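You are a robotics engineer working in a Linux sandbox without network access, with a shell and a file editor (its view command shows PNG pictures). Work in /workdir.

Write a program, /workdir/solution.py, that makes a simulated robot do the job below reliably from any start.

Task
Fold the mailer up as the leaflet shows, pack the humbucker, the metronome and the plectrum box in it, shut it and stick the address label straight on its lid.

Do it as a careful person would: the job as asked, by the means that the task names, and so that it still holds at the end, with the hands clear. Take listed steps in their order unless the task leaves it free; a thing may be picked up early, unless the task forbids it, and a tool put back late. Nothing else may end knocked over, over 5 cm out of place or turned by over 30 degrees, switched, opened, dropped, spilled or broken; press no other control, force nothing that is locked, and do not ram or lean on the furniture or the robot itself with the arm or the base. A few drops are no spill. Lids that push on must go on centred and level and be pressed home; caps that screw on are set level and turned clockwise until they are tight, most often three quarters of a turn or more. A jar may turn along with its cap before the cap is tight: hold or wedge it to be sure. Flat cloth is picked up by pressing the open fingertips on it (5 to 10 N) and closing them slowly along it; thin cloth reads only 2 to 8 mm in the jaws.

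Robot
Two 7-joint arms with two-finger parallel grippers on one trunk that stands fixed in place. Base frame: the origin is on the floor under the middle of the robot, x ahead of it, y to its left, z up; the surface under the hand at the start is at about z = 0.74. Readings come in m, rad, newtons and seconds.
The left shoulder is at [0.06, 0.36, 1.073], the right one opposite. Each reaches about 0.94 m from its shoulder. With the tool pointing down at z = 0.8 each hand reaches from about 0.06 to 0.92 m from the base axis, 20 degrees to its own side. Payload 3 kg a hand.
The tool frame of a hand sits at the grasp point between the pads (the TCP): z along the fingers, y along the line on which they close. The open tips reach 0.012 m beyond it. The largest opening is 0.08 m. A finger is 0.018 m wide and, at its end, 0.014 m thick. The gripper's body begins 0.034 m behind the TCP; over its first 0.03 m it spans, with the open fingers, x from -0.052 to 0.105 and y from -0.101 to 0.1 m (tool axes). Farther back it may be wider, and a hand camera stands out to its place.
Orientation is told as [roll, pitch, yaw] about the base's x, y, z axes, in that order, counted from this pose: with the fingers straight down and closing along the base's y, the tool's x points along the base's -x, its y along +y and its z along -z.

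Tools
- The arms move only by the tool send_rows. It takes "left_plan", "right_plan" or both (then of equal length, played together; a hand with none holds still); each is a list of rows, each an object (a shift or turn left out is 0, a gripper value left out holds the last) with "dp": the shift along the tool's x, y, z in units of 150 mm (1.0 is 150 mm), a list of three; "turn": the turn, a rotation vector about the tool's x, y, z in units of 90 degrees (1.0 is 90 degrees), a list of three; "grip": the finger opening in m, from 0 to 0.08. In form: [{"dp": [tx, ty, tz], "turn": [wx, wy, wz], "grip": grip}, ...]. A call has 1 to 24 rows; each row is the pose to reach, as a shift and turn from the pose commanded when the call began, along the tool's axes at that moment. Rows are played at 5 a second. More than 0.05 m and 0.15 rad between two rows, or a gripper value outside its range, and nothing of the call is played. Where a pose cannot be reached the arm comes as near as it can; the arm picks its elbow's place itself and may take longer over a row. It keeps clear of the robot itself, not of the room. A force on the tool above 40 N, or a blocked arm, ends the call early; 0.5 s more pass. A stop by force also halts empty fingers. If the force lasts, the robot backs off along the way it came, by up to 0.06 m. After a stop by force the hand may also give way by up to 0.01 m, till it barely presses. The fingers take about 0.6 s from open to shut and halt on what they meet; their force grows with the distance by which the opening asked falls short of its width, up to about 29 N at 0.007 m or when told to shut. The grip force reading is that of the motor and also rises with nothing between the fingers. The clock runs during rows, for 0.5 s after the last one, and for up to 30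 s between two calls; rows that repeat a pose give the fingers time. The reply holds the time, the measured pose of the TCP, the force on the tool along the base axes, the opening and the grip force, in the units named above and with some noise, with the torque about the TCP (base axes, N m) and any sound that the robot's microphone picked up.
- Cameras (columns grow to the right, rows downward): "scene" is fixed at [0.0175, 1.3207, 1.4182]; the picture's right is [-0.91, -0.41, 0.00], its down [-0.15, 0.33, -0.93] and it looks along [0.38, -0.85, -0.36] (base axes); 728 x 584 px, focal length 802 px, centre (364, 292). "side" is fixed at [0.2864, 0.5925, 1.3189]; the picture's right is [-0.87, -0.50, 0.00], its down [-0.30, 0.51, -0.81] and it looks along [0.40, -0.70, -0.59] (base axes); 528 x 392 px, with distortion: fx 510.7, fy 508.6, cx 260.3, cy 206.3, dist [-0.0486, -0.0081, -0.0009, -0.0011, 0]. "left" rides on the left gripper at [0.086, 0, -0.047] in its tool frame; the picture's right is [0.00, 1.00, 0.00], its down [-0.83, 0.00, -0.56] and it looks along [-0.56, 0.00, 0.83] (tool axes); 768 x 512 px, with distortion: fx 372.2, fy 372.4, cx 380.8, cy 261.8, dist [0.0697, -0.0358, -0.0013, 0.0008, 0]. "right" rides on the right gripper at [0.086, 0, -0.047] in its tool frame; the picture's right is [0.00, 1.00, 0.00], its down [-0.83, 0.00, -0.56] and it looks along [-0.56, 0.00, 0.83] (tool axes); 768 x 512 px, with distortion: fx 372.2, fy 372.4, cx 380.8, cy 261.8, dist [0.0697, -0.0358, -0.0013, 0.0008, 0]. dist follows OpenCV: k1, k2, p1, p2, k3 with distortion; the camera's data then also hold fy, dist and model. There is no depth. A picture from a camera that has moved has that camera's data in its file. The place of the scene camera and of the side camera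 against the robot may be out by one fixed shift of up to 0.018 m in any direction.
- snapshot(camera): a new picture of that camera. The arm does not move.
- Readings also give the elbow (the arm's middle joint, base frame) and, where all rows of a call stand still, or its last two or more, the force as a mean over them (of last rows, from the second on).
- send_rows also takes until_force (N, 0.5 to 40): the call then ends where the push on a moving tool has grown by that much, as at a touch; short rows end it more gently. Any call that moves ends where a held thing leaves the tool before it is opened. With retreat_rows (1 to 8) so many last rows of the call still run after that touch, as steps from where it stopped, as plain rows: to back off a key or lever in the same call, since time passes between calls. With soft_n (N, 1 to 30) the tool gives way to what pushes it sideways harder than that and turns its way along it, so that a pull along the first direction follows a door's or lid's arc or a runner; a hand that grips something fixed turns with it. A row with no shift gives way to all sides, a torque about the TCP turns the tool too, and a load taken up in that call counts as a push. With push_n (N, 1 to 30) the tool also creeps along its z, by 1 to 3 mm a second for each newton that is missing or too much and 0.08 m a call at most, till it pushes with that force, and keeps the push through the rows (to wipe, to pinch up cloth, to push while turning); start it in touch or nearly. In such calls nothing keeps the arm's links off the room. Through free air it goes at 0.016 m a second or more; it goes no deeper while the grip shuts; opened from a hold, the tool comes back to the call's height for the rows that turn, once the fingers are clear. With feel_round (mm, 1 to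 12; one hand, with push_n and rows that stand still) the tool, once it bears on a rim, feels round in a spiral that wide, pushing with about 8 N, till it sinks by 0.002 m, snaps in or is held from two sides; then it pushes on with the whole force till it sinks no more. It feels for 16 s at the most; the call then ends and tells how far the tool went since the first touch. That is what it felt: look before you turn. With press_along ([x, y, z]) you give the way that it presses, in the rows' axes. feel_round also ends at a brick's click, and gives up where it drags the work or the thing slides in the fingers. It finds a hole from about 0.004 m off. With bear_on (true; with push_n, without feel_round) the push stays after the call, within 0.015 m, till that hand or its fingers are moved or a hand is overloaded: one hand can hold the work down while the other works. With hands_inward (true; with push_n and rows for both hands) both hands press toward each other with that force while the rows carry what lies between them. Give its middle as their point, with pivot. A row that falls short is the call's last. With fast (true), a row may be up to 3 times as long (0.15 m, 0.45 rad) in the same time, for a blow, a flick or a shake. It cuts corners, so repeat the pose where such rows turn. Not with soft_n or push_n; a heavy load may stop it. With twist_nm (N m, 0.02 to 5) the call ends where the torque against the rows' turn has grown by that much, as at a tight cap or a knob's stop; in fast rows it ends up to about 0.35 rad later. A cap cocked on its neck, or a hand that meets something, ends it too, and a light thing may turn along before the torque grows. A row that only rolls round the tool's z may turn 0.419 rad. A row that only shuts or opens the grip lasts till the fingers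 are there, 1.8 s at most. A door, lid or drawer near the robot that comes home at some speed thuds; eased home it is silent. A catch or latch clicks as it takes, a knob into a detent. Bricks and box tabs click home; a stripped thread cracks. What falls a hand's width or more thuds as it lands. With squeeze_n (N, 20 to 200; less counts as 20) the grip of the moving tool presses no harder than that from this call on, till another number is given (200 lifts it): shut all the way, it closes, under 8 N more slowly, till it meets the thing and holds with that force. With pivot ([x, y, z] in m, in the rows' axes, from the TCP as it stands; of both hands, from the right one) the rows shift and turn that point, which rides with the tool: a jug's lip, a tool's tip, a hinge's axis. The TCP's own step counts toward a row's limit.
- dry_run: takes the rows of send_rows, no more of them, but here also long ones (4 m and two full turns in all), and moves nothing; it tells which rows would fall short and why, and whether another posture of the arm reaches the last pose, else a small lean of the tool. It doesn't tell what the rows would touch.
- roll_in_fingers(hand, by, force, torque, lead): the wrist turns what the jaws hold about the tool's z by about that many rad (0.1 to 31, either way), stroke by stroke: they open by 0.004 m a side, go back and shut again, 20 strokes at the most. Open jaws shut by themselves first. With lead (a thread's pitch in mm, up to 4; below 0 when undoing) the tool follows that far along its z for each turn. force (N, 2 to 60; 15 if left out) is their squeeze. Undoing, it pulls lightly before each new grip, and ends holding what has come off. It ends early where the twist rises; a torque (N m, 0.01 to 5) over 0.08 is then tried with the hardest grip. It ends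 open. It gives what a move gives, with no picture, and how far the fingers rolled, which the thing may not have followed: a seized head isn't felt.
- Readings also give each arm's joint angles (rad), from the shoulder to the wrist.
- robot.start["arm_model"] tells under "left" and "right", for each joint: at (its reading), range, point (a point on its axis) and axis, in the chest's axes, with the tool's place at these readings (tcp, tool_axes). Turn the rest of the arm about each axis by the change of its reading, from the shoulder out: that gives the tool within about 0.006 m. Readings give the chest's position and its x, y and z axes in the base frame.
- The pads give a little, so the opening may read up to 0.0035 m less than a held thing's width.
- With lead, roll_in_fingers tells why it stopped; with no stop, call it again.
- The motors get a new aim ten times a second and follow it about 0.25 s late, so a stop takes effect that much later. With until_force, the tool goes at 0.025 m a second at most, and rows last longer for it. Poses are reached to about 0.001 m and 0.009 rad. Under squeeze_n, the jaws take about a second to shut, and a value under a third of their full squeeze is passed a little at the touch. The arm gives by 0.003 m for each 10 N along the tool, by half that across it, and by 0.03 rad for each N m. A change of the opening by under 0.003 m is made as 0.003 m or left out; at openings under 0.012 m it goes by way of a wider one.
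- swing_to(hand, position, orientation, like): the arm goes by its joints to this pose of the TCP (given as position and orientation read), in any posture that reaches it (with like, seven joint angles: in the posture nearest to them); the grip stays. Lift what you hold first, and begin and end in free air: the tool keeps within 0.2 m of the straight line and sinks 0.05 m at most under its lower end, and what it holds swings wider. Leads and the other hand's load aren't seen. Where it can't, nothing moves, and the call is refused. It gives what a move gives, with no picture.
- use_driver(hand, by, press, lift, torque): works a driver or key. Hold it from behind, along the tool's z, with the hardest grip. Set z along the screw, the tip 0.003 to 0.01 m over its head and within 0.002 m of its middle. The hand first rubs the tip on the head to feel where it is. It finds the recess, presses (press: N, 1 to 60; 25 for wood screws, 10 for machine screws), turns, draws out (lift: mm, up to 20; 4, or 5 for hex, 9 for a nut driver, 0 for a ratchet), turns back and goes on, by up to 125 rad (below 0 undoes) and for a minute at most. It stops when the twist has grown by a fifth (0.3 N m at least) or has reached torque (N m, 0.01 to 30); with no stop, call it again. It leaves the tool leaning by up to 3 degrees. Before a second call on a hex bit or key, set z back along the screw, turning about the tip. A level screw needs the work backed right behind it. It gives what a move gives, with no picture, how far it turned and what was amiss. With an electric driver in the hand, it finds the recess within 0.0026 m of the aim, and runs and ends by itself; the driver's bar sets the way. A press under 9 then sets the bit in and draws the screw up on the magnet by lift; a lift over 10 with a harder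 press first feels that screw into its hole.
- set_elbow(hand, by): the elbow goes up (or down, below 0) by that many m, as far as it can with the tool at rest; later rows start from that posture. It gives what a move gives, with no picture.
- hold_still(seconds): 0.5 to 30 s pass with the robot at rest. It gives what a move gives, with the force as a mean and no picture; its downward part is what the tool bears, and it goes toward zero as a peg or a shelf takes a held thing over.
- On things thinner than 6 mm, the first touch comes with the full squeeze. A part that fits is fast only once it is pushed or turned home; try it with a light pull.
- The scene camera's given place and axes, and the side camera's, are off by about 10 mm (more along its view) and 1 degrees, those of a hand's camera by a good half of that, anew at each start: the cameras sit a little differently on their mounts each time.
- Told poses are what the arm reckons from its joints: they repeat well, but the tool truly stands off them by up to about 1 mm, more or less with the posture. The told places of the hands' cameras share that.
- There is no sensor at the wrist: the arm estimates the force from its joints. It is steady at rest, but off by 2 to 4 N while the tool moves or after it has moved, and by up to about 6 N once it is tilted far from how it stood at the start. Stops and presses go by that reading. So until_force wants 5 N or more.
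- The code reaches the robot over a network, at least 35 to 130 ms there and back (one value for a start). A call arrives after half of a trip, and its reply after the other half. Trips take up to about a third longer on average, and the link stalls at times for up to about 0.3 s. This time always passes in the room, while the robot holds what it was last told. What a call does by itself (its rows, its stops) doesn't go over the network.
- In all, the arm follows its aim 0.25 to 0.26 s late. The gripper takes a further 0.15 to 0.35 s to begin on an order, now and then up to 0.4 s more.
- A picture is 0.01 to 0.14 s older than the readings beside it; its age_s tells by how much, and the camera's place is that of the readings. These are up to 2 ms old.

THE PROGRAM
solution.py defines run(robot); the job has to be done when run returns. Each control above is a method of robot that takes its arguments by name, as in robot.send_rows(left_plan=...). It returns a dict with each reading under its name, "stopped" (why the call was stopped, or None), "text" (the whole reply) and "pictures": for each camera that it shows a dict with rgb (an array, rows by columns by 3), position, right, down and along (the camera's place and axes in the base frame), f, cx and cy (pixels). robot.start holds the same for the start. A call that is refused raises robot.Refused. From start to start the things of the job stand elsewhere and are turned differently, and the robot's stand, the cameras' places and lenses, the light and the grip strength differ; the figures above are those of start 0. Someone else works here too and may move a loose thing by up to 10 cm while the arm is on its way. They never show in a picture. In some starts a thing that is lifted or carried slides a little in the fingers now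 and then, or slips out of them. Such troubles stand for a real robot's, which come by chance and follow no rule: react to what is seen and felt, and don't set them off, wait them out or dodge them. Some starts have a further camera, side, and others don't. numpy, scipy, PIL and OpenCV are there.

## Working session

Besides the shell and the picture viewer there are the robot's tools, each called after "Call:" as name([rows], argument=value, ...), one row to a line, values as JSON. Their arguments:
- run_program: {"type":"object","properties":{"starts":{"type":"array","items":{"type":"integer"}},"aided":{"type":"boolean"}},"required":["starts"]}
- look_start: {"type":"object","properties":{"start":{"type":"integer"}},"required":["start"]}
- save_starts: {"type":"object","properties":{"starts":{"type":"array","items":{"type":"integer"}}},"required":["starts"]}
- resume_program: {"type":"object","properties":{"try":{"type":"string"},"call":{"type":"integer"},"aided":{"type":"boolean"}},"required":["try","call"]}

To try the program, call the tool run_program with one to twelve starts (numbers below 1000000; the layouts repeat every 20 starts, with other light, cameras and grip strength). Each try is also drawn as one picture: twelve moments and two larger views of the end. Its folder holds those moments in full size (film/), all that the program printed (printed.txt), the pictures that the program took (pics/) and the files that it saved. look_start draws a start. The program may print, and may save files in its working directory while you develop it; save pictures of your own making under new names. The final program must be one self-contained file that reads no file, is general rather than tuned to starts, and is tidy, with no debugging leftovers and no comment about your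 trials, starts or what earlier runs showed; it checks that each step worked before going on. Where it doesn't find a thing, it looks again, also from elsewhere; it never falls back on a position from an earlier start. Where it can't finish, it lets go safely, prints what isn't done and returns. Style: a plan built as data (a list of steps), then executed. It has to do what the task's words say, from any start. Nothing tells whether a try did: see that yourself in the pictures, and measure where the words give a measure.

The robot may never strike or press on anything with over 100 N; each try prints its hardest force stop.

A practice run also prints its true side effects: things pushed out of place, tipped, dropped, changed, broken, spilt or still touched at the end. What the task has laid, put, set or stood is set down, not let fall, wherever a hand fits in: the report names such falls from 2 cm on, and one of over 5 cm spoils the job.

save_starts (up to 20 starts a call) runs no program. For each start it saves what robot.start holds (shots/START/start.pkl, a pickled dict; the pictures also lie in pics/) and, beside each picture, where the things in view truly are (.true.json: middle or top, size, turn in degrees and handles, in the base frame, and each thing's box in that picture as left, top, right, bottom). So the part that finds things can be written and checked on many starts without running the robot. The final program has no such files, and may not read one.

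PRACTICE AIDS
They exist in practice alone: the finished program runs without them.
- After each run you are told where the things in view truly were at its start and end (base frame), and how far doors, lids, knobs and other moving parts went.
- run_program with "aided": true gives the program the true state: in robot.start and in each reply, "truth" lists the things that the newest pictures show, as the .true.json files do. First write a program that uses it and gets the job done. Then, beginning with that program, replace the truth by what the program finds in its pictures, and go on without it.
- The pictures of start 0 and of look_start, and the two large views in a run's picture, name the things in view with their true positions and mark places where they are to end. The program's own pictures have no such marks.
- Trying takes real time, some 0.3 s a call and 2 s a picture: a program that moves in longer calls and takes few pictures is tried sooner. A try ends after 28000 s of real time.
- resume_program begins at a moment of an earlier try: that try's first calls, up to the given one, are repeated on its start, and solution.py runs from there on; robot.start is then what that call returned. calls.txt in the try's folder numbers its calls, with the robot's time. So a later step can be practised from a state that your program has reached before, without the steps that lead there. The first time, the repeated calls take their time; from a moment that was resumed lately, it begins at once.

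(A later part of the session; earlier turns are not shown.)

Call:
run_program(starts=[1])

```text
start 1: the program ran to its end; ended at 25 s after 26 calls; force stops 0; side effects: none; picture: runs/003_start1/film.png
truly, at the start (base frame, m): mailer middle [0.521, -0.018, 0.741], turned -91.0 degrees; humbucker middle [0.586, 0.333, 0.75], turned 125.0 degrees; mailer inside top [0.525, -0.018, 0.743], turned -91.0 degrees; metronome middle [0.635, 0.217, 0.749], turned 26.0 degrees; plectrum box middle [0.737, 0.342, 0.749], turned 141.0 degrees; address label middle [0.647, -0.33, 0.816], turned -109.0 degrees; power lead middle [0.575, 0.472, 0.742]; power plug middle [0.687, 0.451, 0.745], turned 90.0 degrees; power plug middle [0.687, 0.493, 0.745], turned 90.0 degrees; patch lead middle [0.573, 0.558, 0.743]; patch plug middle [0.694, 0.537, 0.746], turned 90.0 degrees; mailer right back ear middle [0.594, -0.137, 0.741], turned to 0.0 degrees (shut 90.0, open 0.0); mailer right wall top middle [0.517, -0.172, 0.741], turned to 0.0 degrees (shut 90.0, open 0.0); mailer right inner wall middle [0.516, -0.201, 0.741], turned to 0.0 degrees (shut 90.0, open 0.0); mailer right lid wing middle [0.673, -0.128, 0.741], turned to 0.0 degrees (shut 90.0, open 0.0); patch plug middle [0.694, 0.579, 0.746], turned 90.0 degrees
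truly, at the end (base frame, m): mailer middle [0.521, -0.018, 0.741], turned -91.0 degrees; humbucker middle [0.586, 0.333, 0.75], turned 125.0 degrees; mailer inside top [0.525, -0.018, 0.743], turned -91.0 degrees; metronome middle [0.635, 0.217, 0.749], turned 26.0 degrees; plectrum box middle [0.737, 0.342, 0.749], turned 141.0 degrees; address label middle [0.647, -0.33, 0.816], turned -109.0 degrees; mailer back wall middle [0.599, -0.02, 0.741], turned to -0.0 degrees (shut 90.0, open 0.0); mailer front wall middle [0.443, -0.016, 0.741], turned to -0.0 degrees (shut 90.0, open 0.0); mailer left back ear middle [0.601, 0.098, 0.741], turned to 0.0 degrees (shut 90.0, open 0.0); mailer left outer wall middle [0.524, 0.107, 0.741], turned to -0.0 degrees (shut 90.0, open 0.0); mailer left inner wall middle [0.526, 0.166, 0.741], turned to 0.0 degrees (shut 90.0, open 0.0); mailer left wall top middle [0.525, 0.137, 0.741], turned to 0.0 degrees (shut 90.0, open 0.0); mailer lid middle [0.675, -0.022, 0.741], turned to -0.0 degrees (shut 90.0, open 0.0); mailer left front ear middle [0.447, 0.102, 0.741], turned to -0.0 degrees (shut 90.0, open 0.0); mailer right back ear middle [0.594, -0.137, 0.741], turned to 0.0 degrees (shut 90.0, open 0.0); mailer right outer wall middle [0.518, -0.143, 0.741], turned to -0.0 degrees (shut 90.0, open 0.0)
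truly, parts that move: mailer right back ear turns from 90 (shut) to 0 (open) degrees: 0 at the start, 0 to 0 on the way, 0 at the end; mailer right wall top turns from 90 (shut) to 0 (open) degrees: 0 at the start, 0 to 0 on the way, 0 at the end; mailer right inner wall turns from 90 (shut) to 0 (open) degrees: 0 at the start, 0 to 0 on the way, 0 at the end; mailer right lid wing turns from 90 (shut) to 0 (open) degrees: 0 at the start, 0 to 0 on the way, 0 at the end; mailer right outer wall turns from 90 (shut) to 0 (open) degrees: -0 at the start, -0 to -0 on the way, -0 at the end; mailer back wall turns from 90 (shut) to 0 (open) degrees: -0 at the start, -0 to -0 on the way, -0 at the end; mailer right front ear turns from 90 (shut) to 0 (open) degrees: -0 at the start, -0 to -0 on the way, -0 at the end; mailer left inner wall turns from 90 (shut) to 0 (open) degrees: 0 at the start, 0 to 0 on the way, 0 at the end
left [0.4992, 0.3498, 1.0499] [0.0, -0.002, 0.003] [-0.017, -0.302, 0.04, 2.454, 0.014, 0.986, 0.016]
right [0.7602, -0.0797, 0.8605] [-0.003, -0.434, 0.0] [0.586, 0.764, -0.225, 1.662, -0.103, 0.335, 0.545]
right [0.7997, -0.1202, 0.9996] [-0.002, -0.354, 0.003] [0.45, 0.628, -0.152, 1.459, -0.04, 0.726, 0.363]
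right [0.8002, 0.0408, 0.9992] [-0.004, -0.351, 0.002] [0.602, 0.946, -0.143, 0.902, -0.075, 0.998, 0.565]
right [0.6, -0.12, 0.8002] [0.0, 0.597, 0.0] [0.401, 0.836, -0.059, 1.494, 0.241, 1.388, 0.236]
right [0.7393, -0.0799, 0.7995] [-0.002, 0.349, 0.0] [0.377, 1.374, -0.068, 0.49, 0.183, 1.609, 0.328]
right [0.5502, -0.1203, 0.8001] [0.003, 0.592, 0.004] [0.478, 0.709, -0.103, 1.737, 0.288, 1.278, 0.209]
right [0.5499, -0.2006, 0.9995] [0.005, 0.0, 0.002] [0.382, -0.009, -0.068, 2.278, 0.005, 0.873, 0.309]
right [0.5499, 0.0, 0.8996] [-0.002, 0.004, 0.0] [0.696, 0.4, -0.065, 1.993, 0.038, 0.752, 0.609]
left [0.5503, 0.2001, 0.9302] [-0.003, -0.702, -1.571] [0.073, 0.136, 0.082, 2.349, 1.012, 0.838, -2.19]
right [0.5498, 0.0, 0.8998] [-0.002, 0.002, 1.569] [-0.218, 0.627, 0.923, 1.962, -0.654, 0.885, -0.515]
```

```bash
cd /workdir; ls runs/003_start1/pics/*.png; cat > dev/mont.py <<'E'
import cv2,numpy as np,sys,glob
# usage: mont.py out cols scale files...
out,cols,sc=sys.argv[1],int(sys.argv[2]),float(sys.argv[3])
ims=[]
for f in sys.argv[4:]:
    im=cv2.imread(f)
    if f.endswith('_right.png') or f.endswith('_left.png'): im=im[::-1,::-1].copy()
    im=cv2.resize(im,None,fx=sc,fy=sc,interpolation=cv2.INTER_AREA if sc<1 else cv2.INTER_CUBIC)
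    cv2.putText(im,f.split('/')[-1][:-4],(4,16),0,0.5,(0,255,255),1)
    ims.append(im)
H=max(i.shape[0] for i in ims);W=max(i.shape[1] for i in ims)
rows=-(-len(ims)//cols)
M=np.zeros((rows*H,cols*W,3),np.uint8)
for k,i in enumerate(ims): M[k//cols*H:k//cols*H+i.shape[0],k%cols*W:k%cols*W+i.shape[1]]=i
cv2.imwrite(out,M)
E
p=runs/003_start1/pics; python3 dev/mont.py v/a.png 2 1 $p/003_right.png $p/005_right.png $p/007_right.png $p/009_right.png $p/011_right.png $p/013_right.png;  python3 dev/mont.py v/b.png 2 1 $p/017_left.png $p/021_left.png $p/025_left.png $p/026_right.png $p/018_scene.png $p/022_scene.png
```

```text
runs/003_start1/pics/000_left.png
runs/003_start1/pics/000_right.png
runs/003_start1/pics/000_scene.png
runs/003_start1/pics/000_side.png
runs/003_start1/pics/003_right.png
runs/003_start1/pics/005_right.png
runs/003_start1/pics/008_right.png
runs/003_start1/pics/010_right.png
runs/003_start1/pics/012_right.png
runs/003_start1/pics/015_right.png
runs/003_start1/pics/020_left.png
runs/003_start1/pics/021_scene.png
runs/003_start1/pics/022_side.png
runs/003_start1/pics/024_left.png
runs/003_start1/pics/025_scene.png
runs/003_start1/pics/026_side.png
runs/003_start1/pics/028_left.png
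runs/003_start1/pics/029_right.png[ WARN:0@0.040] global loadsave.cpp:275 findDecoder imread_('runs/003_start1/pics/007_right.png'): can't open/read file: check file path/integrity
Traceback (most recent call last):
  File "/workdir/dev/mont.py", line 7, in <module>
    if f.endswith('_right.png') or f.endswith('_left.png'): im=im[::-1,::-1].copy()
                                                               ~~^^^^^^^^^^^
TypeError: 'NoneType' object is not subscriptable
[ WARN:0@0.007] global loadsave.cpp:275 findDecoder imread_('runs/003_start1/pics/017_left.png'): can't open/read file: check file path/integrity
Traceback (most recent call last):
  File "/workdir/dev/mont.py", line 7, in <module>
    if f.endswith('_right.png') or f.endswith('_left.png'): im=im[::-1,::-1].copy()
                                                               ~~^^^^^^^^^^^
TypeError: 'NoneType' object is not subscriptable
```

View /workdir/v/a.png

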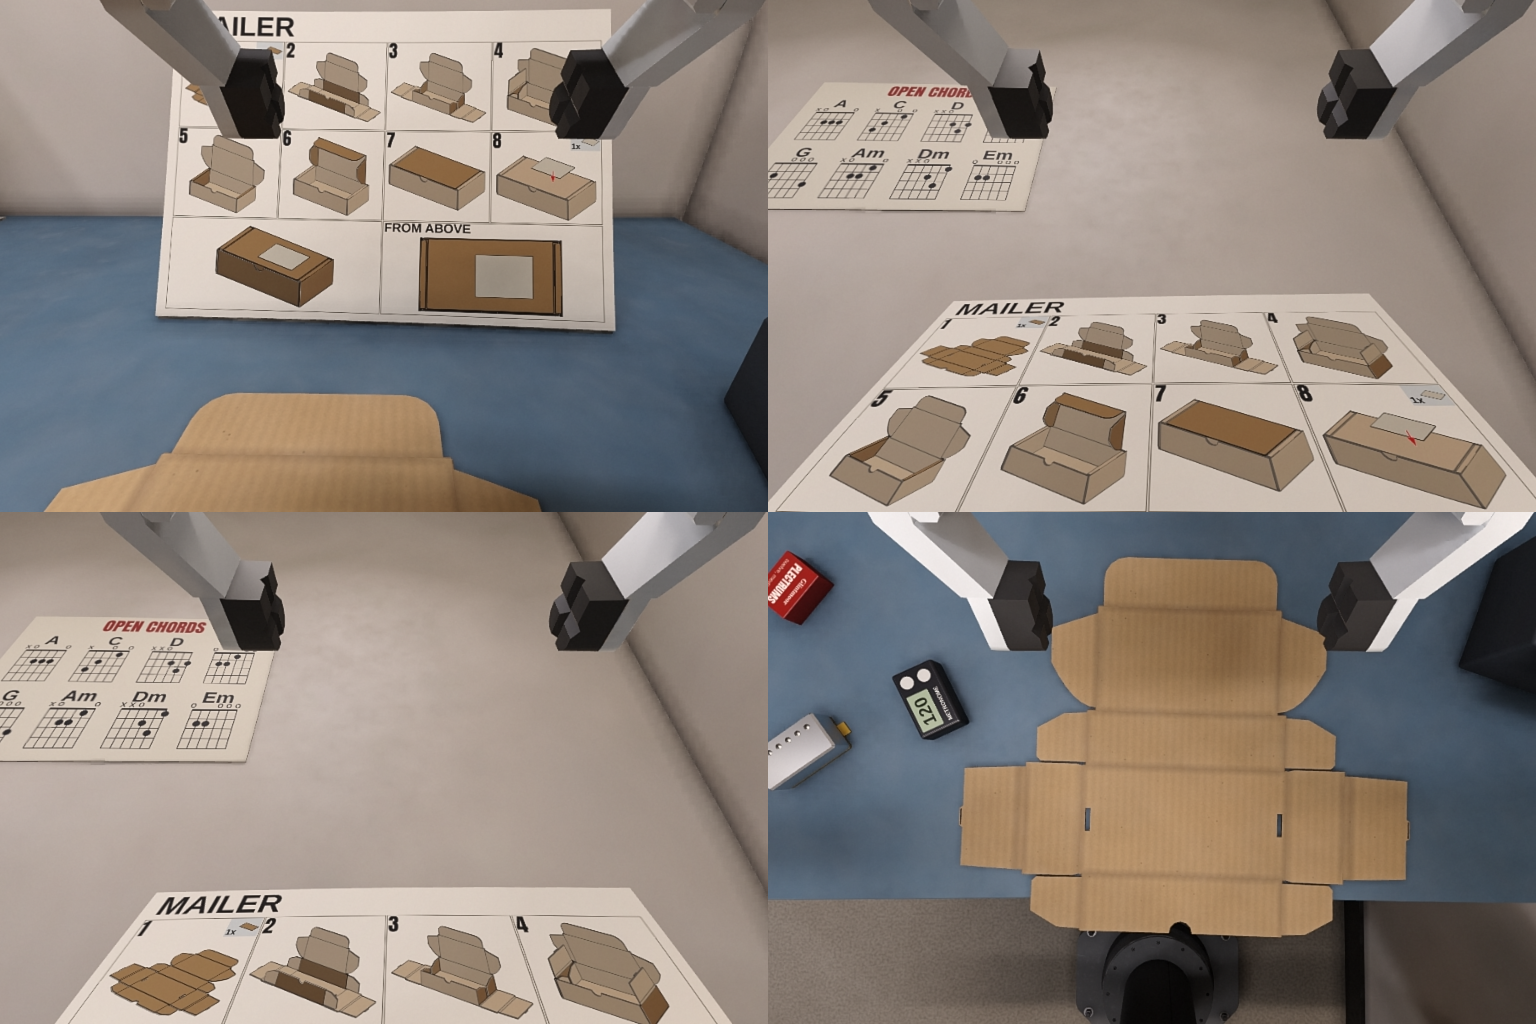

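View /workdir/v/b.png

```text
The path /workdir/v/b.png does not exist. Please provide a valid path.
```

```bash
cd /workdir; p=runs/003_start1/pics; python3 dev/mont.py v/a.png 2 1 $p/0{03,05,08,10,12,15}_right.png;  python3 dev/mont.py v/b.png 2 1 $p/020_left.png $p/024_left.png $p/028_left.png $p/029_right.png $p/021_scene.png $p/025_scene.png
```

```text
(no output)
```

View /workdir/v/a.png

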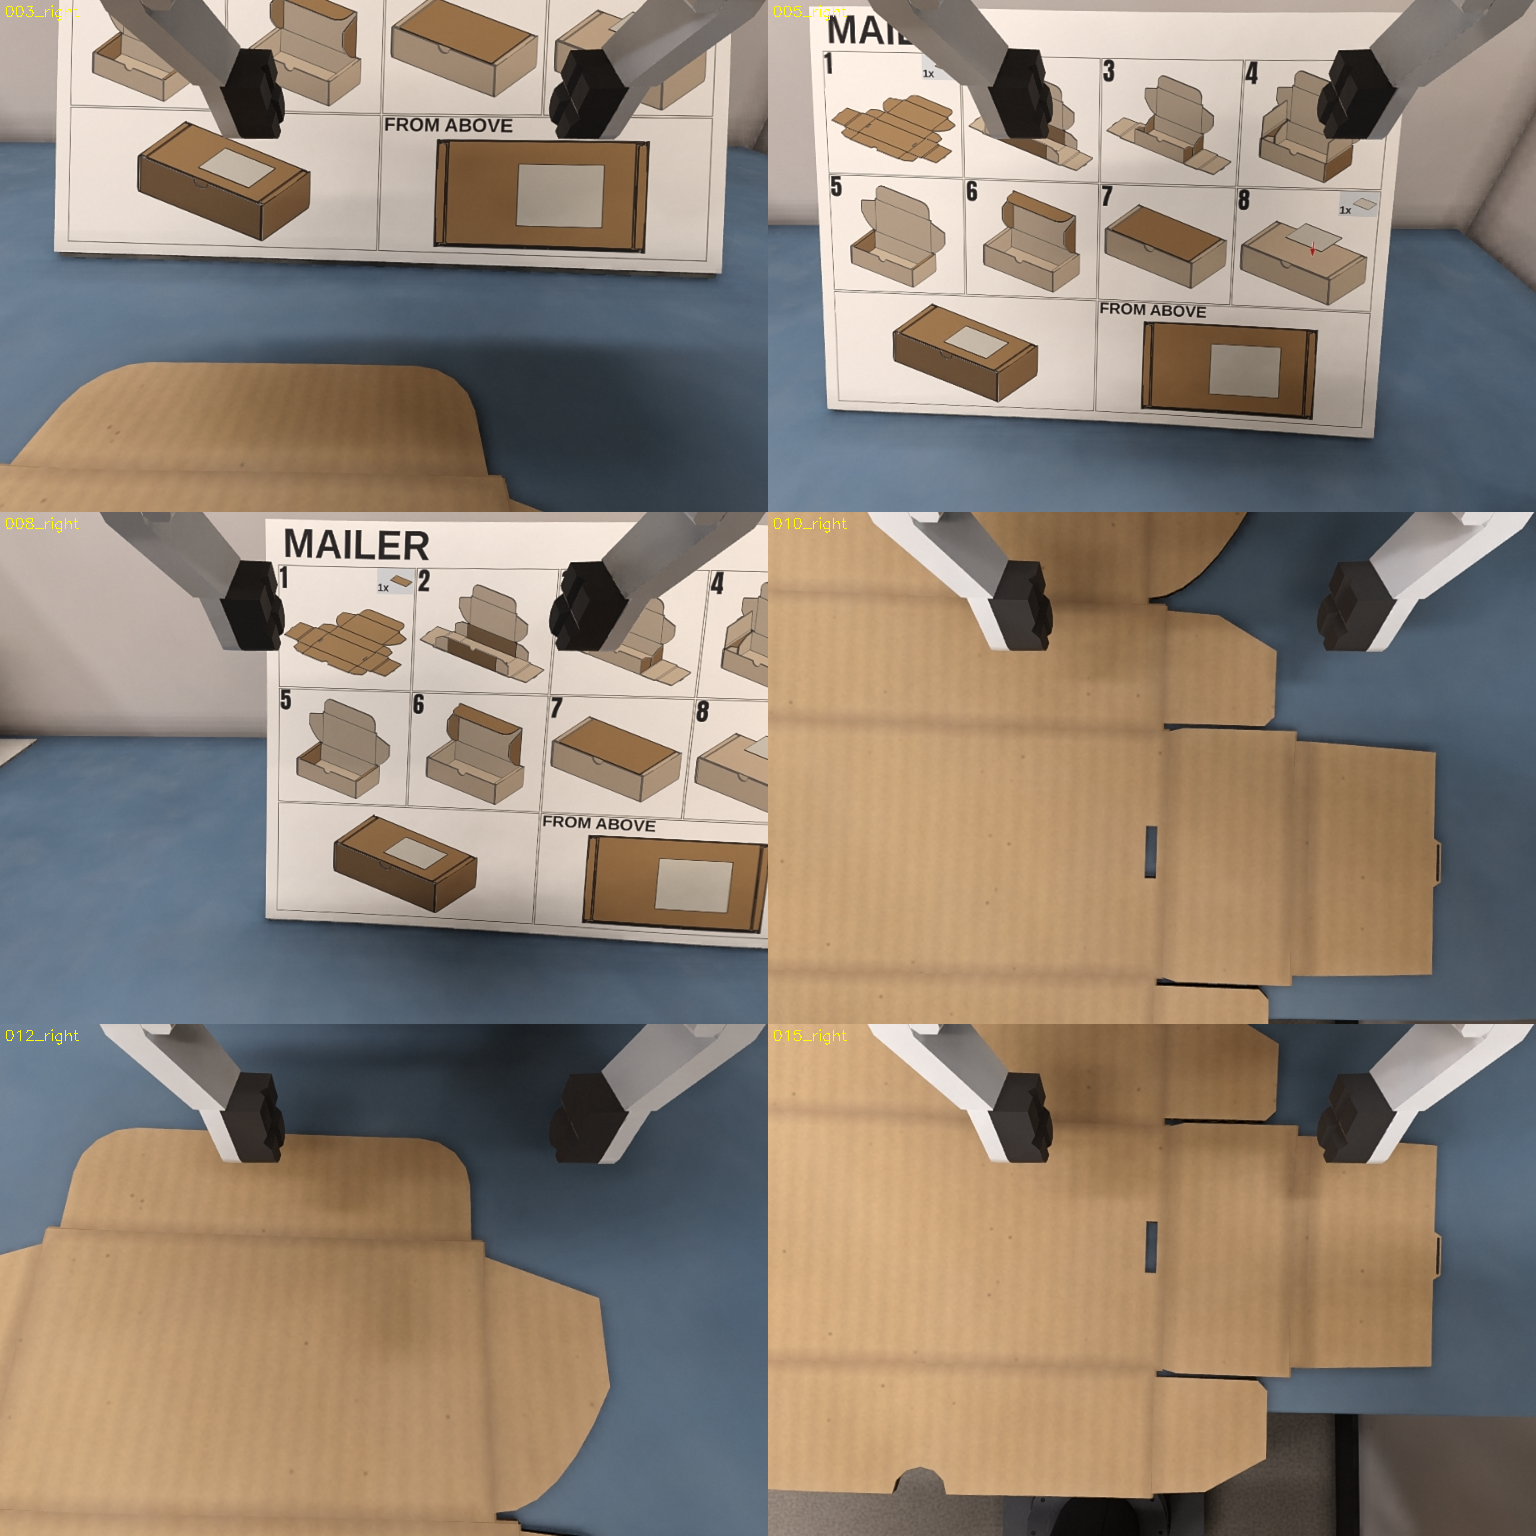

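View /workdir/v/b.png

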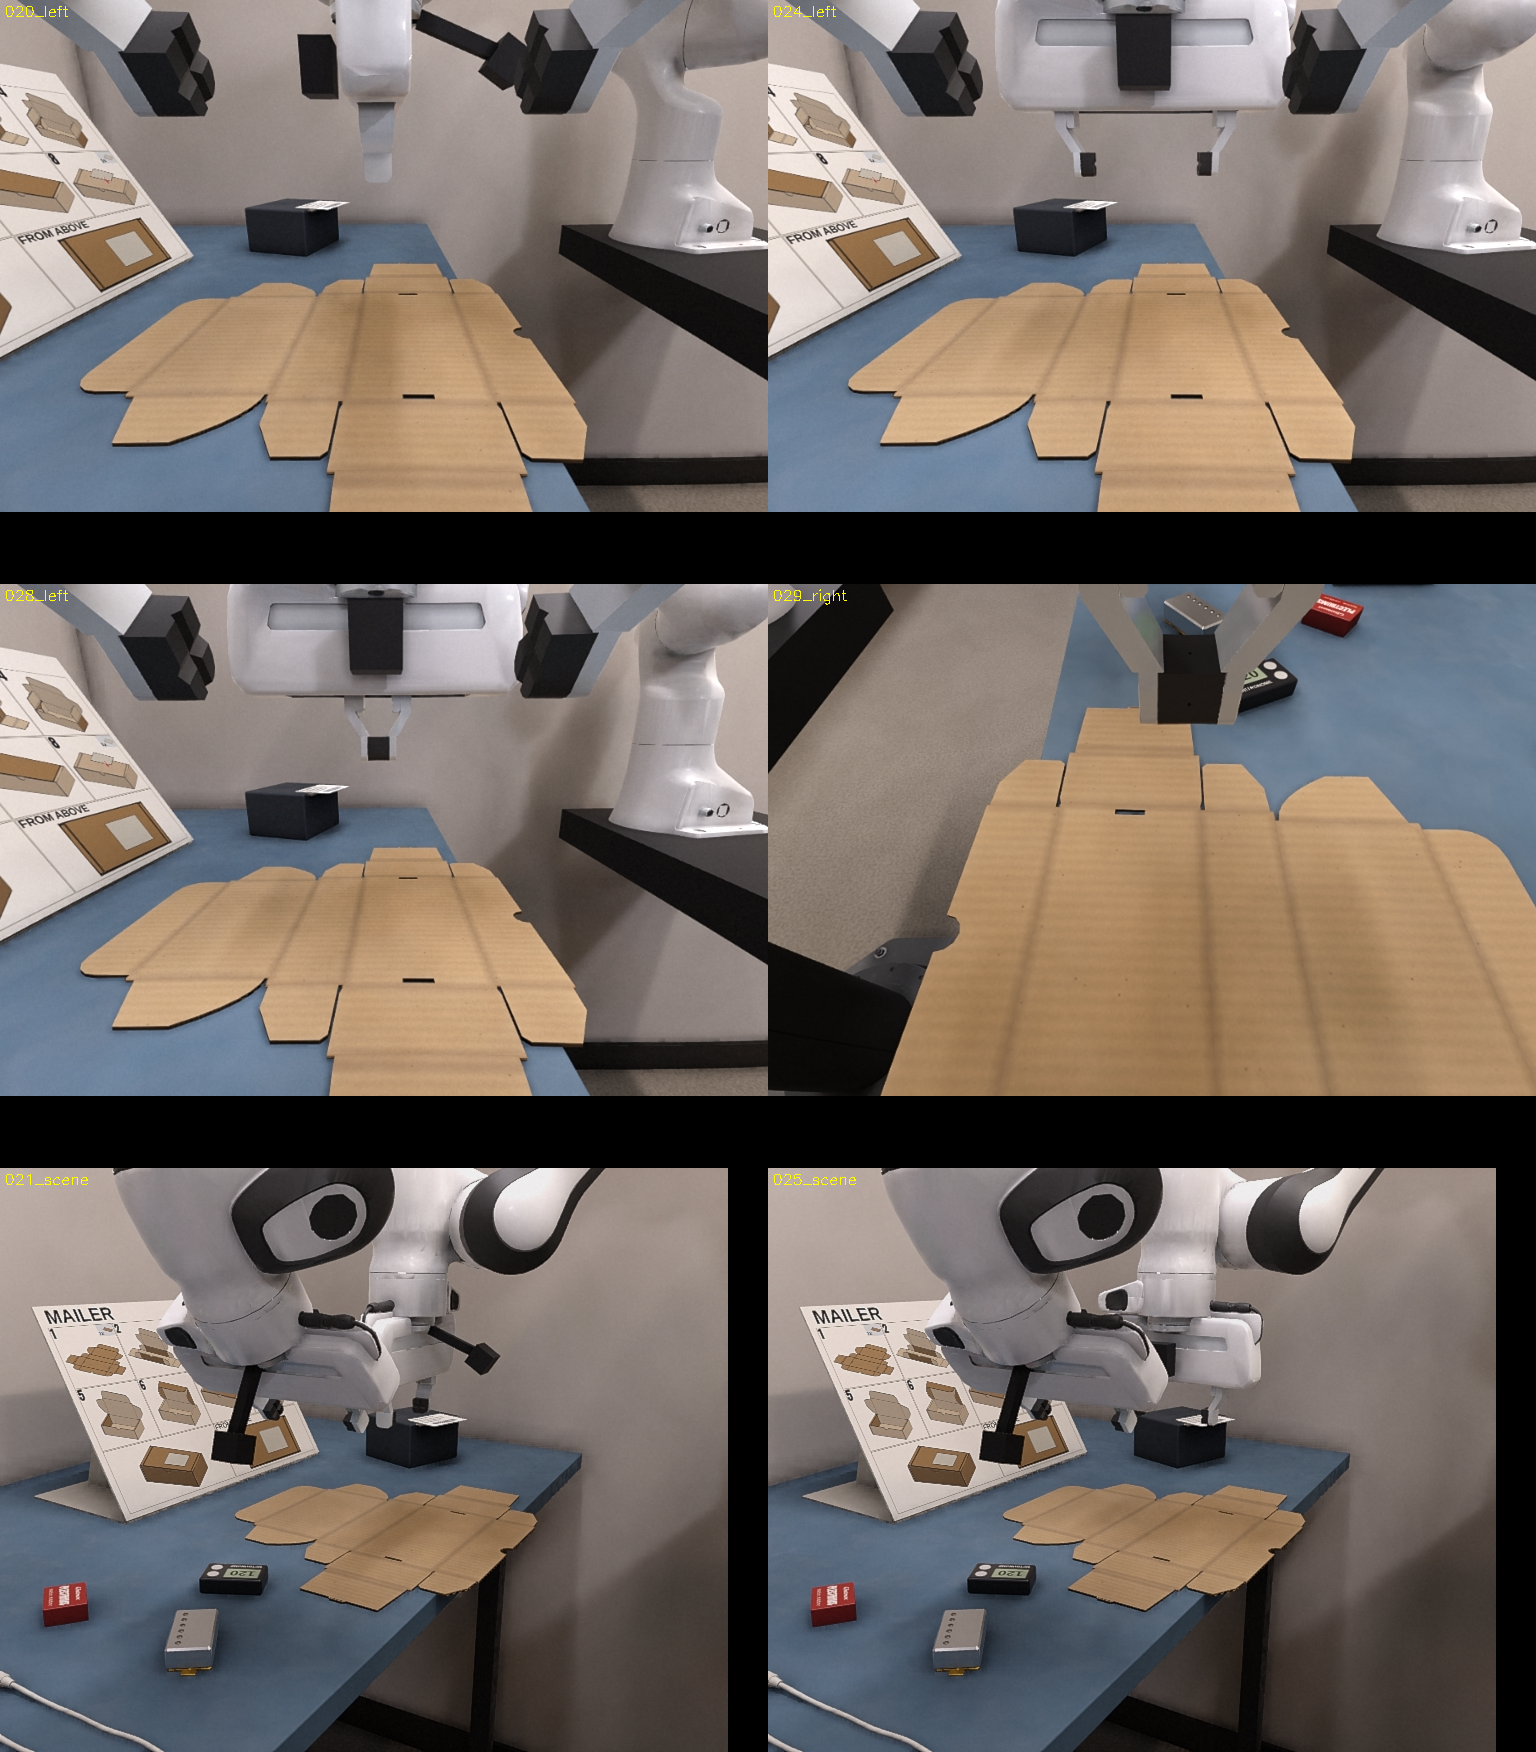

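```bash
cd /workdir; cat > dev/camutil.py <<'E'
import json,numpy as np,cv2
def load(path):
    c=json.load(open(path[:-4]+'.json'))
    for k in ['position','right','down','along']: c[k]=np.array(c[k])
    c['rgb']=cv2.imread(path)[:,:,::-1].copy()
    return c
def project(c,P):
    d=np.asarray(P,float)-c['position']
    z=d@c['along'];x=d@c['right']/z;y=d@c['down']/z
    if 'dist' in c:
        k1,k2,p1,p2,k3=c['dist'];r2=x*x+y*y
        g=1+k1*r2+k2*r2*r2+k3*r2**3
        x,y=x*g+2*p1*x*y+p2*(r2+2*x*x),y*g+p1*(r2+2*y*y)+2*p2*x*y
    return np.stack([c['f']*x+c['cx'],c.get('fy',c['f'])*y+c['cy']],-1)
def rect(c,o,ex,ey,xr,yr,res):
    xs=np.arange(xr[0],xr[1],res);ys=np.arange(yr[1],yr[0],-res)
    X,Y=np.meshgrid(xs,ys)
    P=np.array(o)+X[...,None]*ex+Y[...,None]*ey
    uv=project(c,P).astype(np.float32)
    return cv2.remap(c['rgb'],uv[...,0],uv[...,1],cv2.INTER_CUBIC)
E
cat > dev/r1.py <<'E'
import sys;sys.path.insert(0,'dev')
from camutil import *
a=np.radians(-91.45);ex=np.array([np.cos(a),np.sin(a),0]);ey=np.array([-np.sin(a),np.cos(a),0])
out=[]
for f,yr in [('012',(0.09,0.26)),('015',(-0.115,0.06)),('010',(0.02,0.13))]:
    c=load(f'runs/003_start1/pics/{f}_right.png')
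    xr=(-0.02,0.22);res=0.0002
    im=rect(c,[0.521,-0.018,0.743],ex,ey,xr,yr,res)[:,:,::-1].copy()
    for x in np.arange(-0.02,0.22,0.01):
        px=int(round((x-xr[0])/res));cv2.line(im,(px,0),(px,im.shape[0]),(255,255,255) if round(x*100)%5==0 else (140,140,140),1);cv2.putText(im,str(round(x*1000)),(px+2,12),0,0.4,(0,255,255))
    for y in np.arange(-0.12,0.27,0.01):
        py=int(round((yr[1]-y)/res));cv2.line(im,(0,py),(im.shape[1],py),(255,255,255) if round(y*100)%5==0 else (140,140,140),1);cv2.putText(im,str(round(y*1000)),(2,py-2),0,0.4,(0,255,255))
    out.append(im)
cv2.imwrite('v/a.png',np.vstack([out[0][:750],out[2][100:],out[1][150:]]))
E
python3 dev/r1.py
```

```text
(no output)
```

View /workdir/v/a.png

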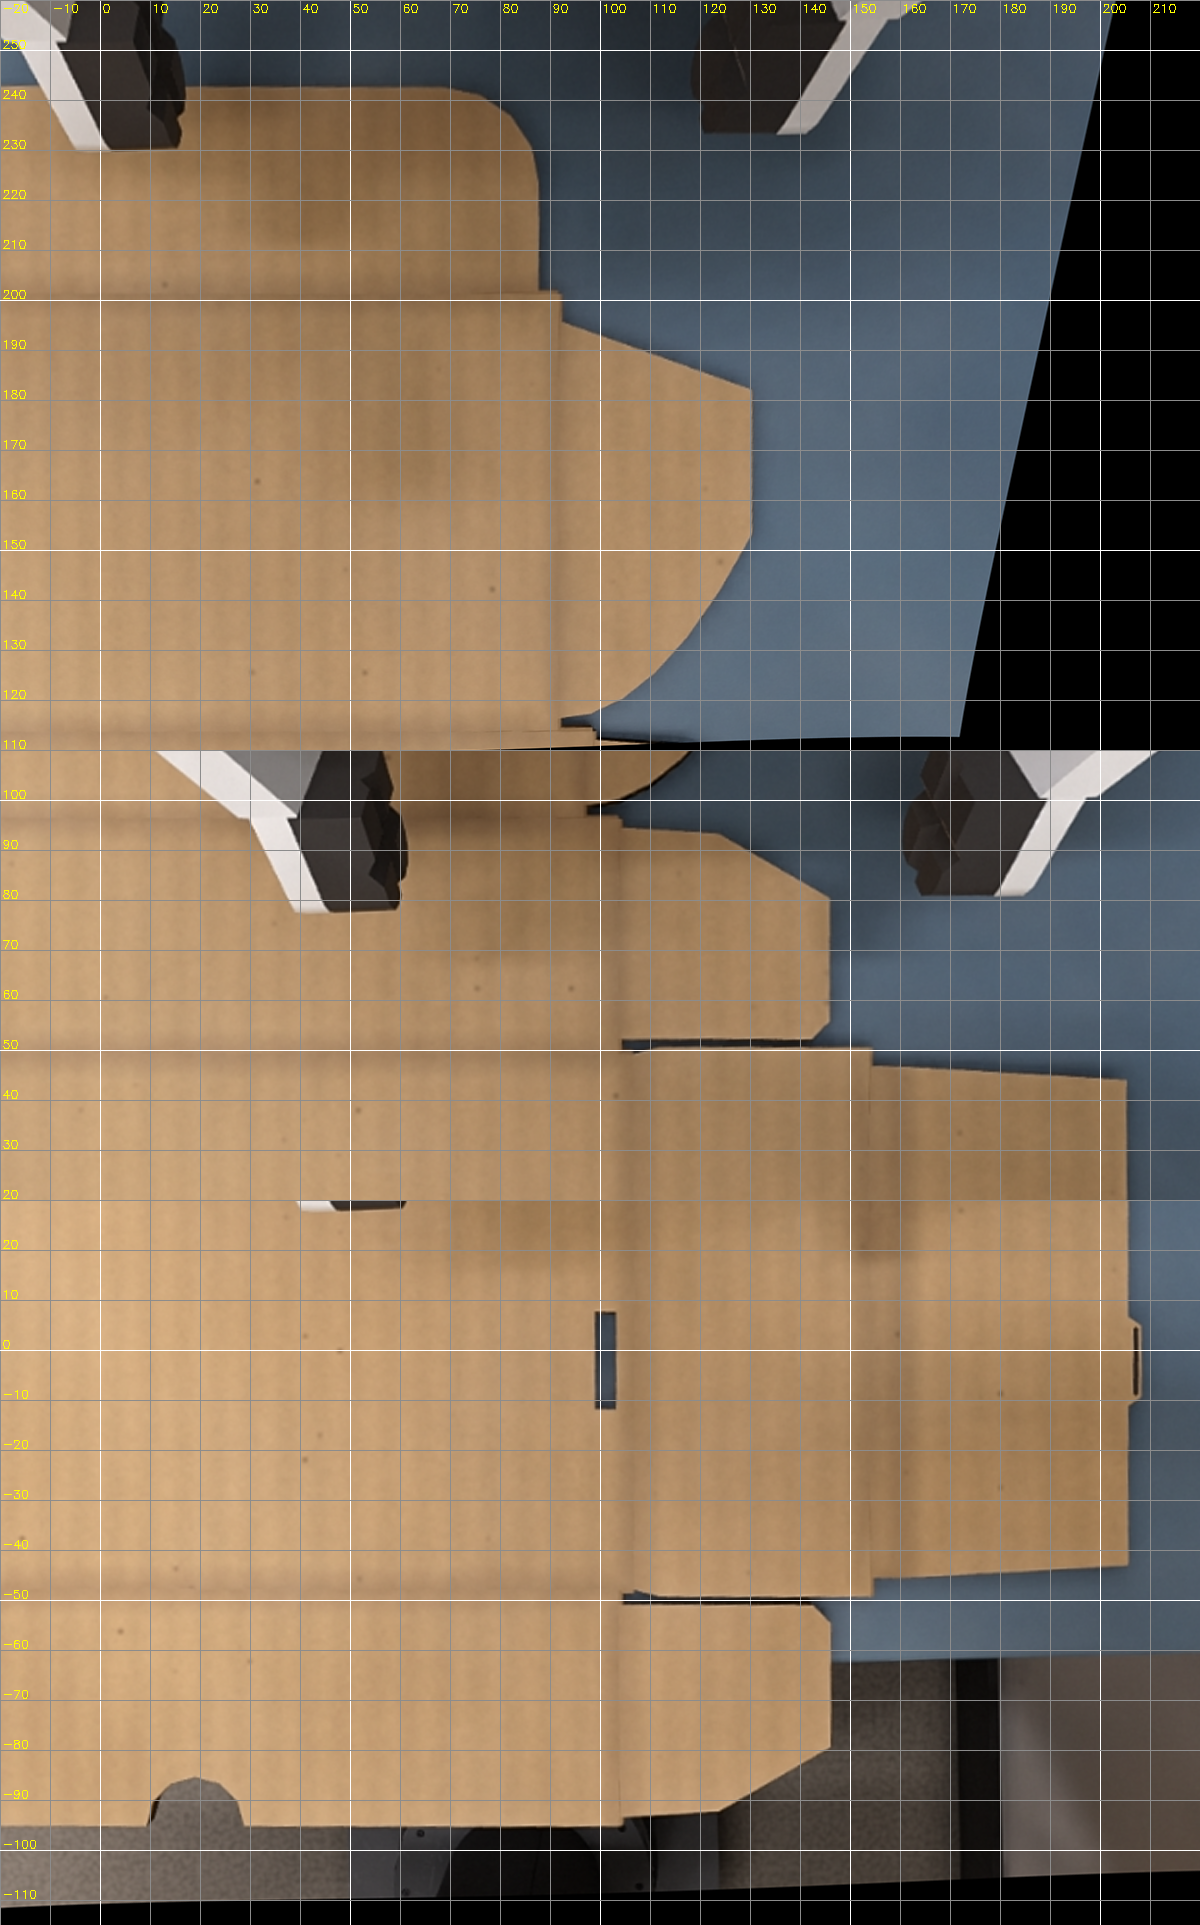

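```bash
cd /workdir; cat > dev/base.py <<'E'
import math, os, pickle, time
import numpy as np, cv2
from scipy.spatial.transform import Rotation as Rot, Slerp

DOWN = np.diag([-1.0, 1.0, -1.0])
d2r = math.radians
def rx(a): return Rot.from_rotvec([d2r(a),0,0]).as_matrix()
def ry(a): return Rot.from_rotvec([0,d2r(a),0]).as_matrix()
def rz(a): return Rot.from_rotvec([0,0,d2r(a)]).as_matrix()
def rpy2R(o): return Rot.from_euler('xyz', o).as_matrix() @ DOWN
def R2rpy(R): return Rot.from_matrix(R @ DOWN).as_euler('xyz')
def rotvec(R): return Rot.from_matrix(R).as_rotvec()
def V(*a): return np.array(a,float)
np.set_printoptions(precision=4,suppress=True,linewidth=200)
HANDS=('left','right')

class Bot:
    def __init__(s,robot):
        s.robot=robot; s.r=robot.start; s.cmd={}; s.T={}
        s.note(robot.start)
        for h in HANDS: s.sync(h)
    def note(s,r):
        if 'left_position' in r: s.r=r
        s.fresh=set()
        for t in r.get('truth',[]) or []:
            s.T[t['name']]=t; s.fresh.add(t['name'])
        return r
    def pose(s,h): return np.array(s.r[h+'_position']), rpy2R(s.r[h+'_orientation'])
    def force(s,h): return np.array(s.r[h+'_ft_force'])
    def sync(s,h): s.cmd[h]=s.pose(h)
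    def swing(s,h,p,R,like=None):
        kw={} if like is None else {'like':[float(x) for x in like]}
        s.note(s.robot.swing_to(hand=h,position=[float(x) for x in p],orientation=[float(x) for x in R2rpy(R)],**kw))
        s.cmd[h]=(np.array(p,float),R)
    def move(s,step=0.03,astep=0.13,grip=None,**kw):
        """left=[(p,R[,grip])...], right=[...]"""
        paths={h:kw.pop(h) for h in HANDS if h in kw}
        n=max(len(p) for p in paths.values())
        rows={h:[] for h in paths}
        cur={h:s.cmd[h] for h in paths}
        for i in range(n):
            tg={h:paths[h][min(i,len(paths[h])-1)] for h in paths}
            k=1
            for h in paths:
                k=max(k,math.ceil(np.linalg.norm(tg[h][0]-cur[h][0])/step-1e-6),math.ceil(np.linalg.norm(rotvec(cur[h][1].T@tg[h][1]))/astep-1e-6))
            for h in paths:
                w=rotvec(cur[h][1].T@tg[h][1])
                for j in range(1,k+1):
                    rows[h].append((cur[h][0]+(tg[h][0]-cur[h][0])*j/k,cur[h][1]@Rot.from_rotvec(w*j/k).as_matrix(),tg[h][2] if len(tg[h])>2 else None))
                cur[h]=tg[h][:2]
        N=len(next(iter(rows.values())))
        for a in range(0,N,24):
            plans={}
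            for h in rows:
                p0,R0=s.cmd[h]; pl=[]
                for p,R,g in rows[h][a:a+24]:
                    d={'dp':[float(x) for x in R0.T@(p-p0)/0.15],'turn':[float(x) for x in rotvec(R0.T@R)/(math.pi/2)]}
                    if g is not None: d['grip']=float(g)
                    pl.append(d)
                plans[h+'_plan']=pl
            r=s.note(s.robot.send_rows(**plans,**kw))
            extra=[l for l in r['text'].split('\n') if not l.startswith(('left_','right_','chest','time','left joints allow','right joints allow','truth'))]
            if extra: print('   >>',extra)
            for h in rows: s.cmd[h]=rows[h][a:a+24][-1][:2]
            if r['stopped'] or 'push_n' in kw or 'soft_n' in kw:
                for h in rows: s.sync(h)
                if r['stopped']: return r
        return r
    def to(s,h,p=None,R=None,g=None,**kw):
        p=s.cmd[h][0] if p is None else np.array(p,float); R=s.cmd[h][1] if R is None else R
        return s.move(**{h:[(p,R) if g is None else (p,R,g)]},**kw)
    def by(s,h,d,**kw): return s.to(h,s.cmd[h][0]+np.array(d),**kw)
    def grip(s,h,g,**kw): return s.to(h,g=g,**kw)
    def snap(s,c):
        r=s.note(s.robot.snapshot(camera=c)); return r['pictures'][c]
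    def wait(s,t): return s.note(s.robot.hold_still(seconds=t))
    def show(s,tag=''):
        a=' '.join(f"{''.join(w[0] for w in n.split()[1:]).upper()}={t['now']:.0f}" for n,t in sorted(s.T.items()) if 'now' in t and n in s.fresh)
        m=s.T.get('mailer',{})
        print(f"[{s.r['time']:.1f}] {tag}: {a} | {m.get('centre')} {m.get('yaw')} t{m.get('tilt')} | FL {s.r['left_ft_force']} FR {s.r['right_ft_force']}")
    def where(s,h):
        print('   ',h,s.r[h+'_position'],np.round(np.degrees(s.r[h+'_orientation']),1),'cmd err',np.round((s.pose(h)[0]-s.cmd[h][0])*1000,1),'w',s.r[h+'_gripper_width'],'q',s.r[h+'_joint angles'])
E
cat > dev/e3.py <<'E'
def run(robot):
    b=Bot(robot)
    O=V(0.521,-0.018,0.74); M=rz(-91.45)
    W=lambda u,v,z: O+M@V(u,v,z)/1000
    b.swing('left',[0.5,0.35,1.0],DOWN)
    b.grip('left',0); b.grip('right',0)
    # right hand holds the base, leaning to the right
    Rr=rz(90)@ry(-30)@DOWN
    b.to('right',W(70,10,120),Rr)
    b.snap('right');b.show('over'); b.where('right')
    b.to('right',W(70,10,25))
    b.to('right',W(70,10,0),until_force=6); b.where('right'); b.show('touch')
    b.to('right',push_n=12,bear_on=True); b.where('right'); b.show('press')
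    # left hand: edge of the front wall
    Rl=rz(-91.45+90)@DOWN
    b.to('left',W(-50,-104.5-9-8,100),Rl); b.where('left')
    b.to('left',W(-50,-104.5-9-8,12-3)); b.where('left')
    b.snap('left');b.show('beside')
    for ang in [0,5,10,20,30,45,60,75,90]:
        r=53-1.0
        v=-51.5-r*math.cos(d2r(ang)); z=1.5+r*math.sin(d2r(ang))
        b.to('left',W(-50,v-9,z+12-4.5),step=0.004); b.show(f'ang {ang}')
    b.snap('side')
    b.by('left',[-0.04,0,0],step=0.004);b.show('release')
    for k in range(3):
        b.wait(2);b.show('wait')
    b.snap('scene')
E
cat dev/base.py dev/e3.py > solution.py
```

```text
(no output)
```

Call:
run_program(starts=[1], aided=true)

```text
start 1: the program ran to its end; ended at 36 s after 26 calls; force stops 0; side effects: po mailer is still touched; picture: runs/004_start1/film.png
truly, at the start (base frame, m): mailer middle [0.521, -0.018, 0.741], turned -91.0 degrees; humbucker middle [0.586, 0.333, 0.75], turned 125.0 degrees; mailer inside top [0.525, -0.018, 0.743], turned -91.0 degrees; metronome middle [0.635, 0.217, 0.749], turned 26.0 degrees; plectrum box middle [0.737, 0.342, 0.749], turned 141.0 degrees; address label middle [0.647, -0.33, 0.816], turned -109.0 degrees; power lead middle [0.575, 0.472, 0.742]; power plug middle [0.687, 0.451, 0.745], turned 90.0 degrees; power plug middle [0.687, 0.493, 0.745], turned 90.0 degrees; patch lead middle [0.573, 0.558, 0.743]; patch plug middle [0.694, 0.537, 0.746], turned 90.0 degrees; mailer right back ear middle [0.594, -0.137, 0.741], turned to 0.0 degrees (shut 90.0, open 0.0); mailer right wall top middle [0.517, -0.172, 0.741], turned to 0.0 degrees (shut 90.0, open 0.0); mailer right inner wall middle [0.516, -0.201, 0.741], turned to 0.0 degrees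 (shut 90.0, open 0.0); mailer right lid wing middle [0.673, -0.128, 0.741], turned to 0.0 degrees (shut 90.0, open 0.0); patch plug middle [0.694, 0.579, 0.746], turned 90.0 degrees
truly, at the end (base frame, m): mailer middle [0.523, -0.016, 0.741], turned -92.0 degrees; humbucker middle [0.586, 0.333, 0.75], turned 125.0 degrees; mailer inside top [0.527, -0.016, 0.743], turned -92.0 degrees; metronome middle [0.635, 0.217, 0.749], turned 26.0 degrees; plectrum box middle [0.737, 0.342, 0.749], turned 141.0 degrees; address label middle [0.647, -0.33, 0.816], turned -109.0 degrees; mailer right outer wall middle [0.518, -0.141, 0.742], turned to 0.1 degrees (shut 90.0, open 0.0); mailer front wall middle [0.445, -0.013, 0.742], turned to 1.0 degrees (shut 90.0, open 0.0); mailer right back ear middle [0.595, -0.136, 0.742], turned to 0.0 degrees (shut 90.0, open 0.0); mailer right wall top middle [0.517, -0.171, 0.742], turned to -0.0 degrees (shut 90.0, open 0.0); mailer left front ear middle [0.451, 0.104, 0.742], turned to 0.0 degrees (shut 90.0, open 0.0); mailer back wall middle [0.601, -0.019, 0.741], turned to 0.0 degrees (shut 90.0, open 0.0); mailer right front ear middle [0.442, -0.13, 0.742], turned to 0.0 degrees (shut 90.0, open 0.0); mailer right inner wall middle [0.516, -0.2, 0.742], turned to -0.0 degrees (shut 90.0, open 0.0); mailer left outer wall middle [0.528, 0.109, 0.742], turned to 0.0 degrees (shut 90.0, open 0.0); mailer right lid wing middle [0.674, -0.128, 0.741], turned to 0.0 degrees (shut 90.0, open 0.0)
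truly, parts that move: mailer right back ear turns from 90 (shut) to 0 (open) degrees: 0 at the start, 0 to 0 on the way, 0 at the end; mailer right wall top turns from 90 (shut) to 0 (open) degrees: 0 at the start, 0 to 0 on the way, -0 at the end; mailer right inner wall turns from 90 (shut) to 0 (open) degrees: 0 at the start, 0 to 0 on the way, -0 at the end; mailer right lid wing turns from 90 (shut) to 0 (open) degrees: 0 at the start, 0 to 0 on the way, 0 at the end; mailer left inner wall turns from 90 (shut) to 0 (open) degrees: 0 at the start, 0 to 0 on the way, 0 at the end; mailer right outer wall turns from 90 (shut) to 0 (open) degrees: -0 at the start, -0 to 0.1 on the way, 0.1 at the end; mailer left wall top turns from 90 (shut) to 0 (open) degrees: 0 at the start, 0 to 0 on the way, 0 at the end; mailer back wall turns from 90 (shut) to 0 (open) degrees: -0 at the start, -0 to -0 on the way, 0 at the end
LW=0 ROW=0 RWT=-0 | [0.521, -0.017, 0.741] -92.0 t0 | FL [-0.3, 1.2, 1.4] FR [-1.6, -2.3, 10.0]
    left [0.4019, 0.0344, 0.8392] [-0.1  0.1 -1.3] cmd err [ 1.1 -0.7 -0.8] w 0.0 q [0.36, 0.244, 0.37, 2.489, -0.206, 0.433, 0.887]
    left [0.4019, 0.0344, 0.7495] [ 0.1 -0.2 -1.4] cmd err [ 1.1 -0.7  0.5] w 0.0 q [0.504, 0.503, 0.187, 2.423, -0.398, 0.243, 1.033]
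[15.3] beside: BW=0 FW=0 LFE=-0 LOW=0 RBE=0 RFE=0 RIW=-0 RLW=0 ROW=0 RWT=-0 | [0.522, -0.017, 0.741] -92.0 t0 | FL [0.6, 1.3, -0.1] FR [-2.2, -2.2, 13.0]
[16.4] ang 0: BW=0 FW=0 LFE=0 LOW=0 RBE=0 RFE=0 RIW=-0 RLW=0 ROW=0 RWT=-0 | [0.523, -0.016, 0.741] -92.0 t0 | FL [-2.3, 1.3, -0.5] FR [-0.8, -1.1, 11.8]
[17.4] ang 5: BW=0 FW=1 LFE=0 LOW=0 RBE=0 RFE=0 RIW=-0 RLW=0 ROW=0 RWT=-0 | [0.523, -0.016, 0.741] -92.0 t0 | FL [0.7, 1.7, -2.5] FR [-1.0, -1.2, 12.1]
[18.3] ang 10: BW=0 FW=1 LFE=0 LOW=0 RBE=0 RFE=0 RIW=-0 RLW=0 ROW=0 RWT=-0 | [0.523, -0.016, 0.741] -92.0 t0 | FL [0.9, 1.1, -1.5] FR [-0.8, -1.8, 14.7]
[19.5] ang 20: BW=0 FW=1 LFE=0 LOW=0 RBE=0 RFE=0 RIW=-0 RLW=0 ROW=0 RWT=-0 | [0.523, -0.016, 0.741] -92.0 t0 | FL [-0.9, 1.3, -0.5] FR [-0.8, -1.5, 15.0]
[20.6] ang 30: BW=0 FW=1 LFE=0 LOW=0 RBE=0 RFE=0 RIW=-0 RLW=0 ROW=0 RWT=-0 | [0.523, -0.016, 0.741] -92.0 t0 | FL [0.4, 1.8, -0.9] FR [-0.7, -1.5, 14.2]
[21.9] ang 45: BW=0 FW=1 LFE=0 LOW=0 RBE=0 RFE=0 RIW=-0 RLW=0 ROW=0 RWT=-0 | [0.523, -0.016, 0.741] -92.0 t0 | FL [0.9, 1.8, -0.2] FR [-0.5, -1.3, 12.2]
[23.3] ang 60: BW=0 FW=1 LFE=0 LOW=0 LWT=0 RBE=0 RFE=0 RIW=-0 ROW=0 RWT=-0 | [0.523, -0.016, 0.741] -92.0 t0 | FL [-0.1, 1.6, -0.8] FR [-0.8, -1.4, 12.8]
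[24.6] ang 75: BW=0 FW=1 LFE=0 LOW=0 LWT=0 RBE=0 RFE=0 RIW=-0 ROW=0 RWT=-0 | [0.523, -0.016, 0.741] -92.0 t0 | FL [-1.1, 1.5, 0.0] FR [-0.3, -1.6, 14.1]
[25.9] ang 90: BW=0 FW=1 LFE=0 LOW=0 LWT=0 RBE=0 RFE=0 RIW=-0 ROW=0 RWT=-0 | [0.523, -0.016, 0.741] -92.0 t0 | FL [-1.3, -1.2, 0.6] FR [-0.6, -1.3, 14.4]
[28.5] release: BW=0 FW=1 LFE=0 LOW=0 RBE=0 RFE=0 RIW=-0 RLW=0 ROW=0 RWT=-0 | [0.523, -0.016, 0.741] -92.0 t0 | FL [0.8, 3.1, 1.6] FR [-0.1, -1.2, 13.8]
[31.1] wait: BW=0 FW=1 LFE=0 LOW=0 RBE=0 RFE=0 RIW=-0 RLW=0 ROW=0 RWT=-0 | [0.523, -0.016, 0.741] -92.0 t0 | FL [0.9, 3.1, 1.5] FR [-0.4, -1.5, 14.2]
[33.6] wait: BW=0 FW=1 LFE=0 LOW=0 RBE=0 RFE=0 RIW=-0 RLW=0 ROW=0 RWT=-0 | [0.523, -0.016, 0.741] -92.0 t0 | FL [0.8, 3.3, 1.4] FR [-0.5, -1.4, 14.2]
[36.1] wait: BW=0 FW=1 LFE=0 LOW=0 RBE=0 RFE=0 RIW=-0 RLW=0 ROW=0 RWT=-0 | [0.523, -0.016, 0.741] -92.0 t0 | FL [0.9, 3.1, 1.5] FR [-0.1, -1.7, 14.1]
```

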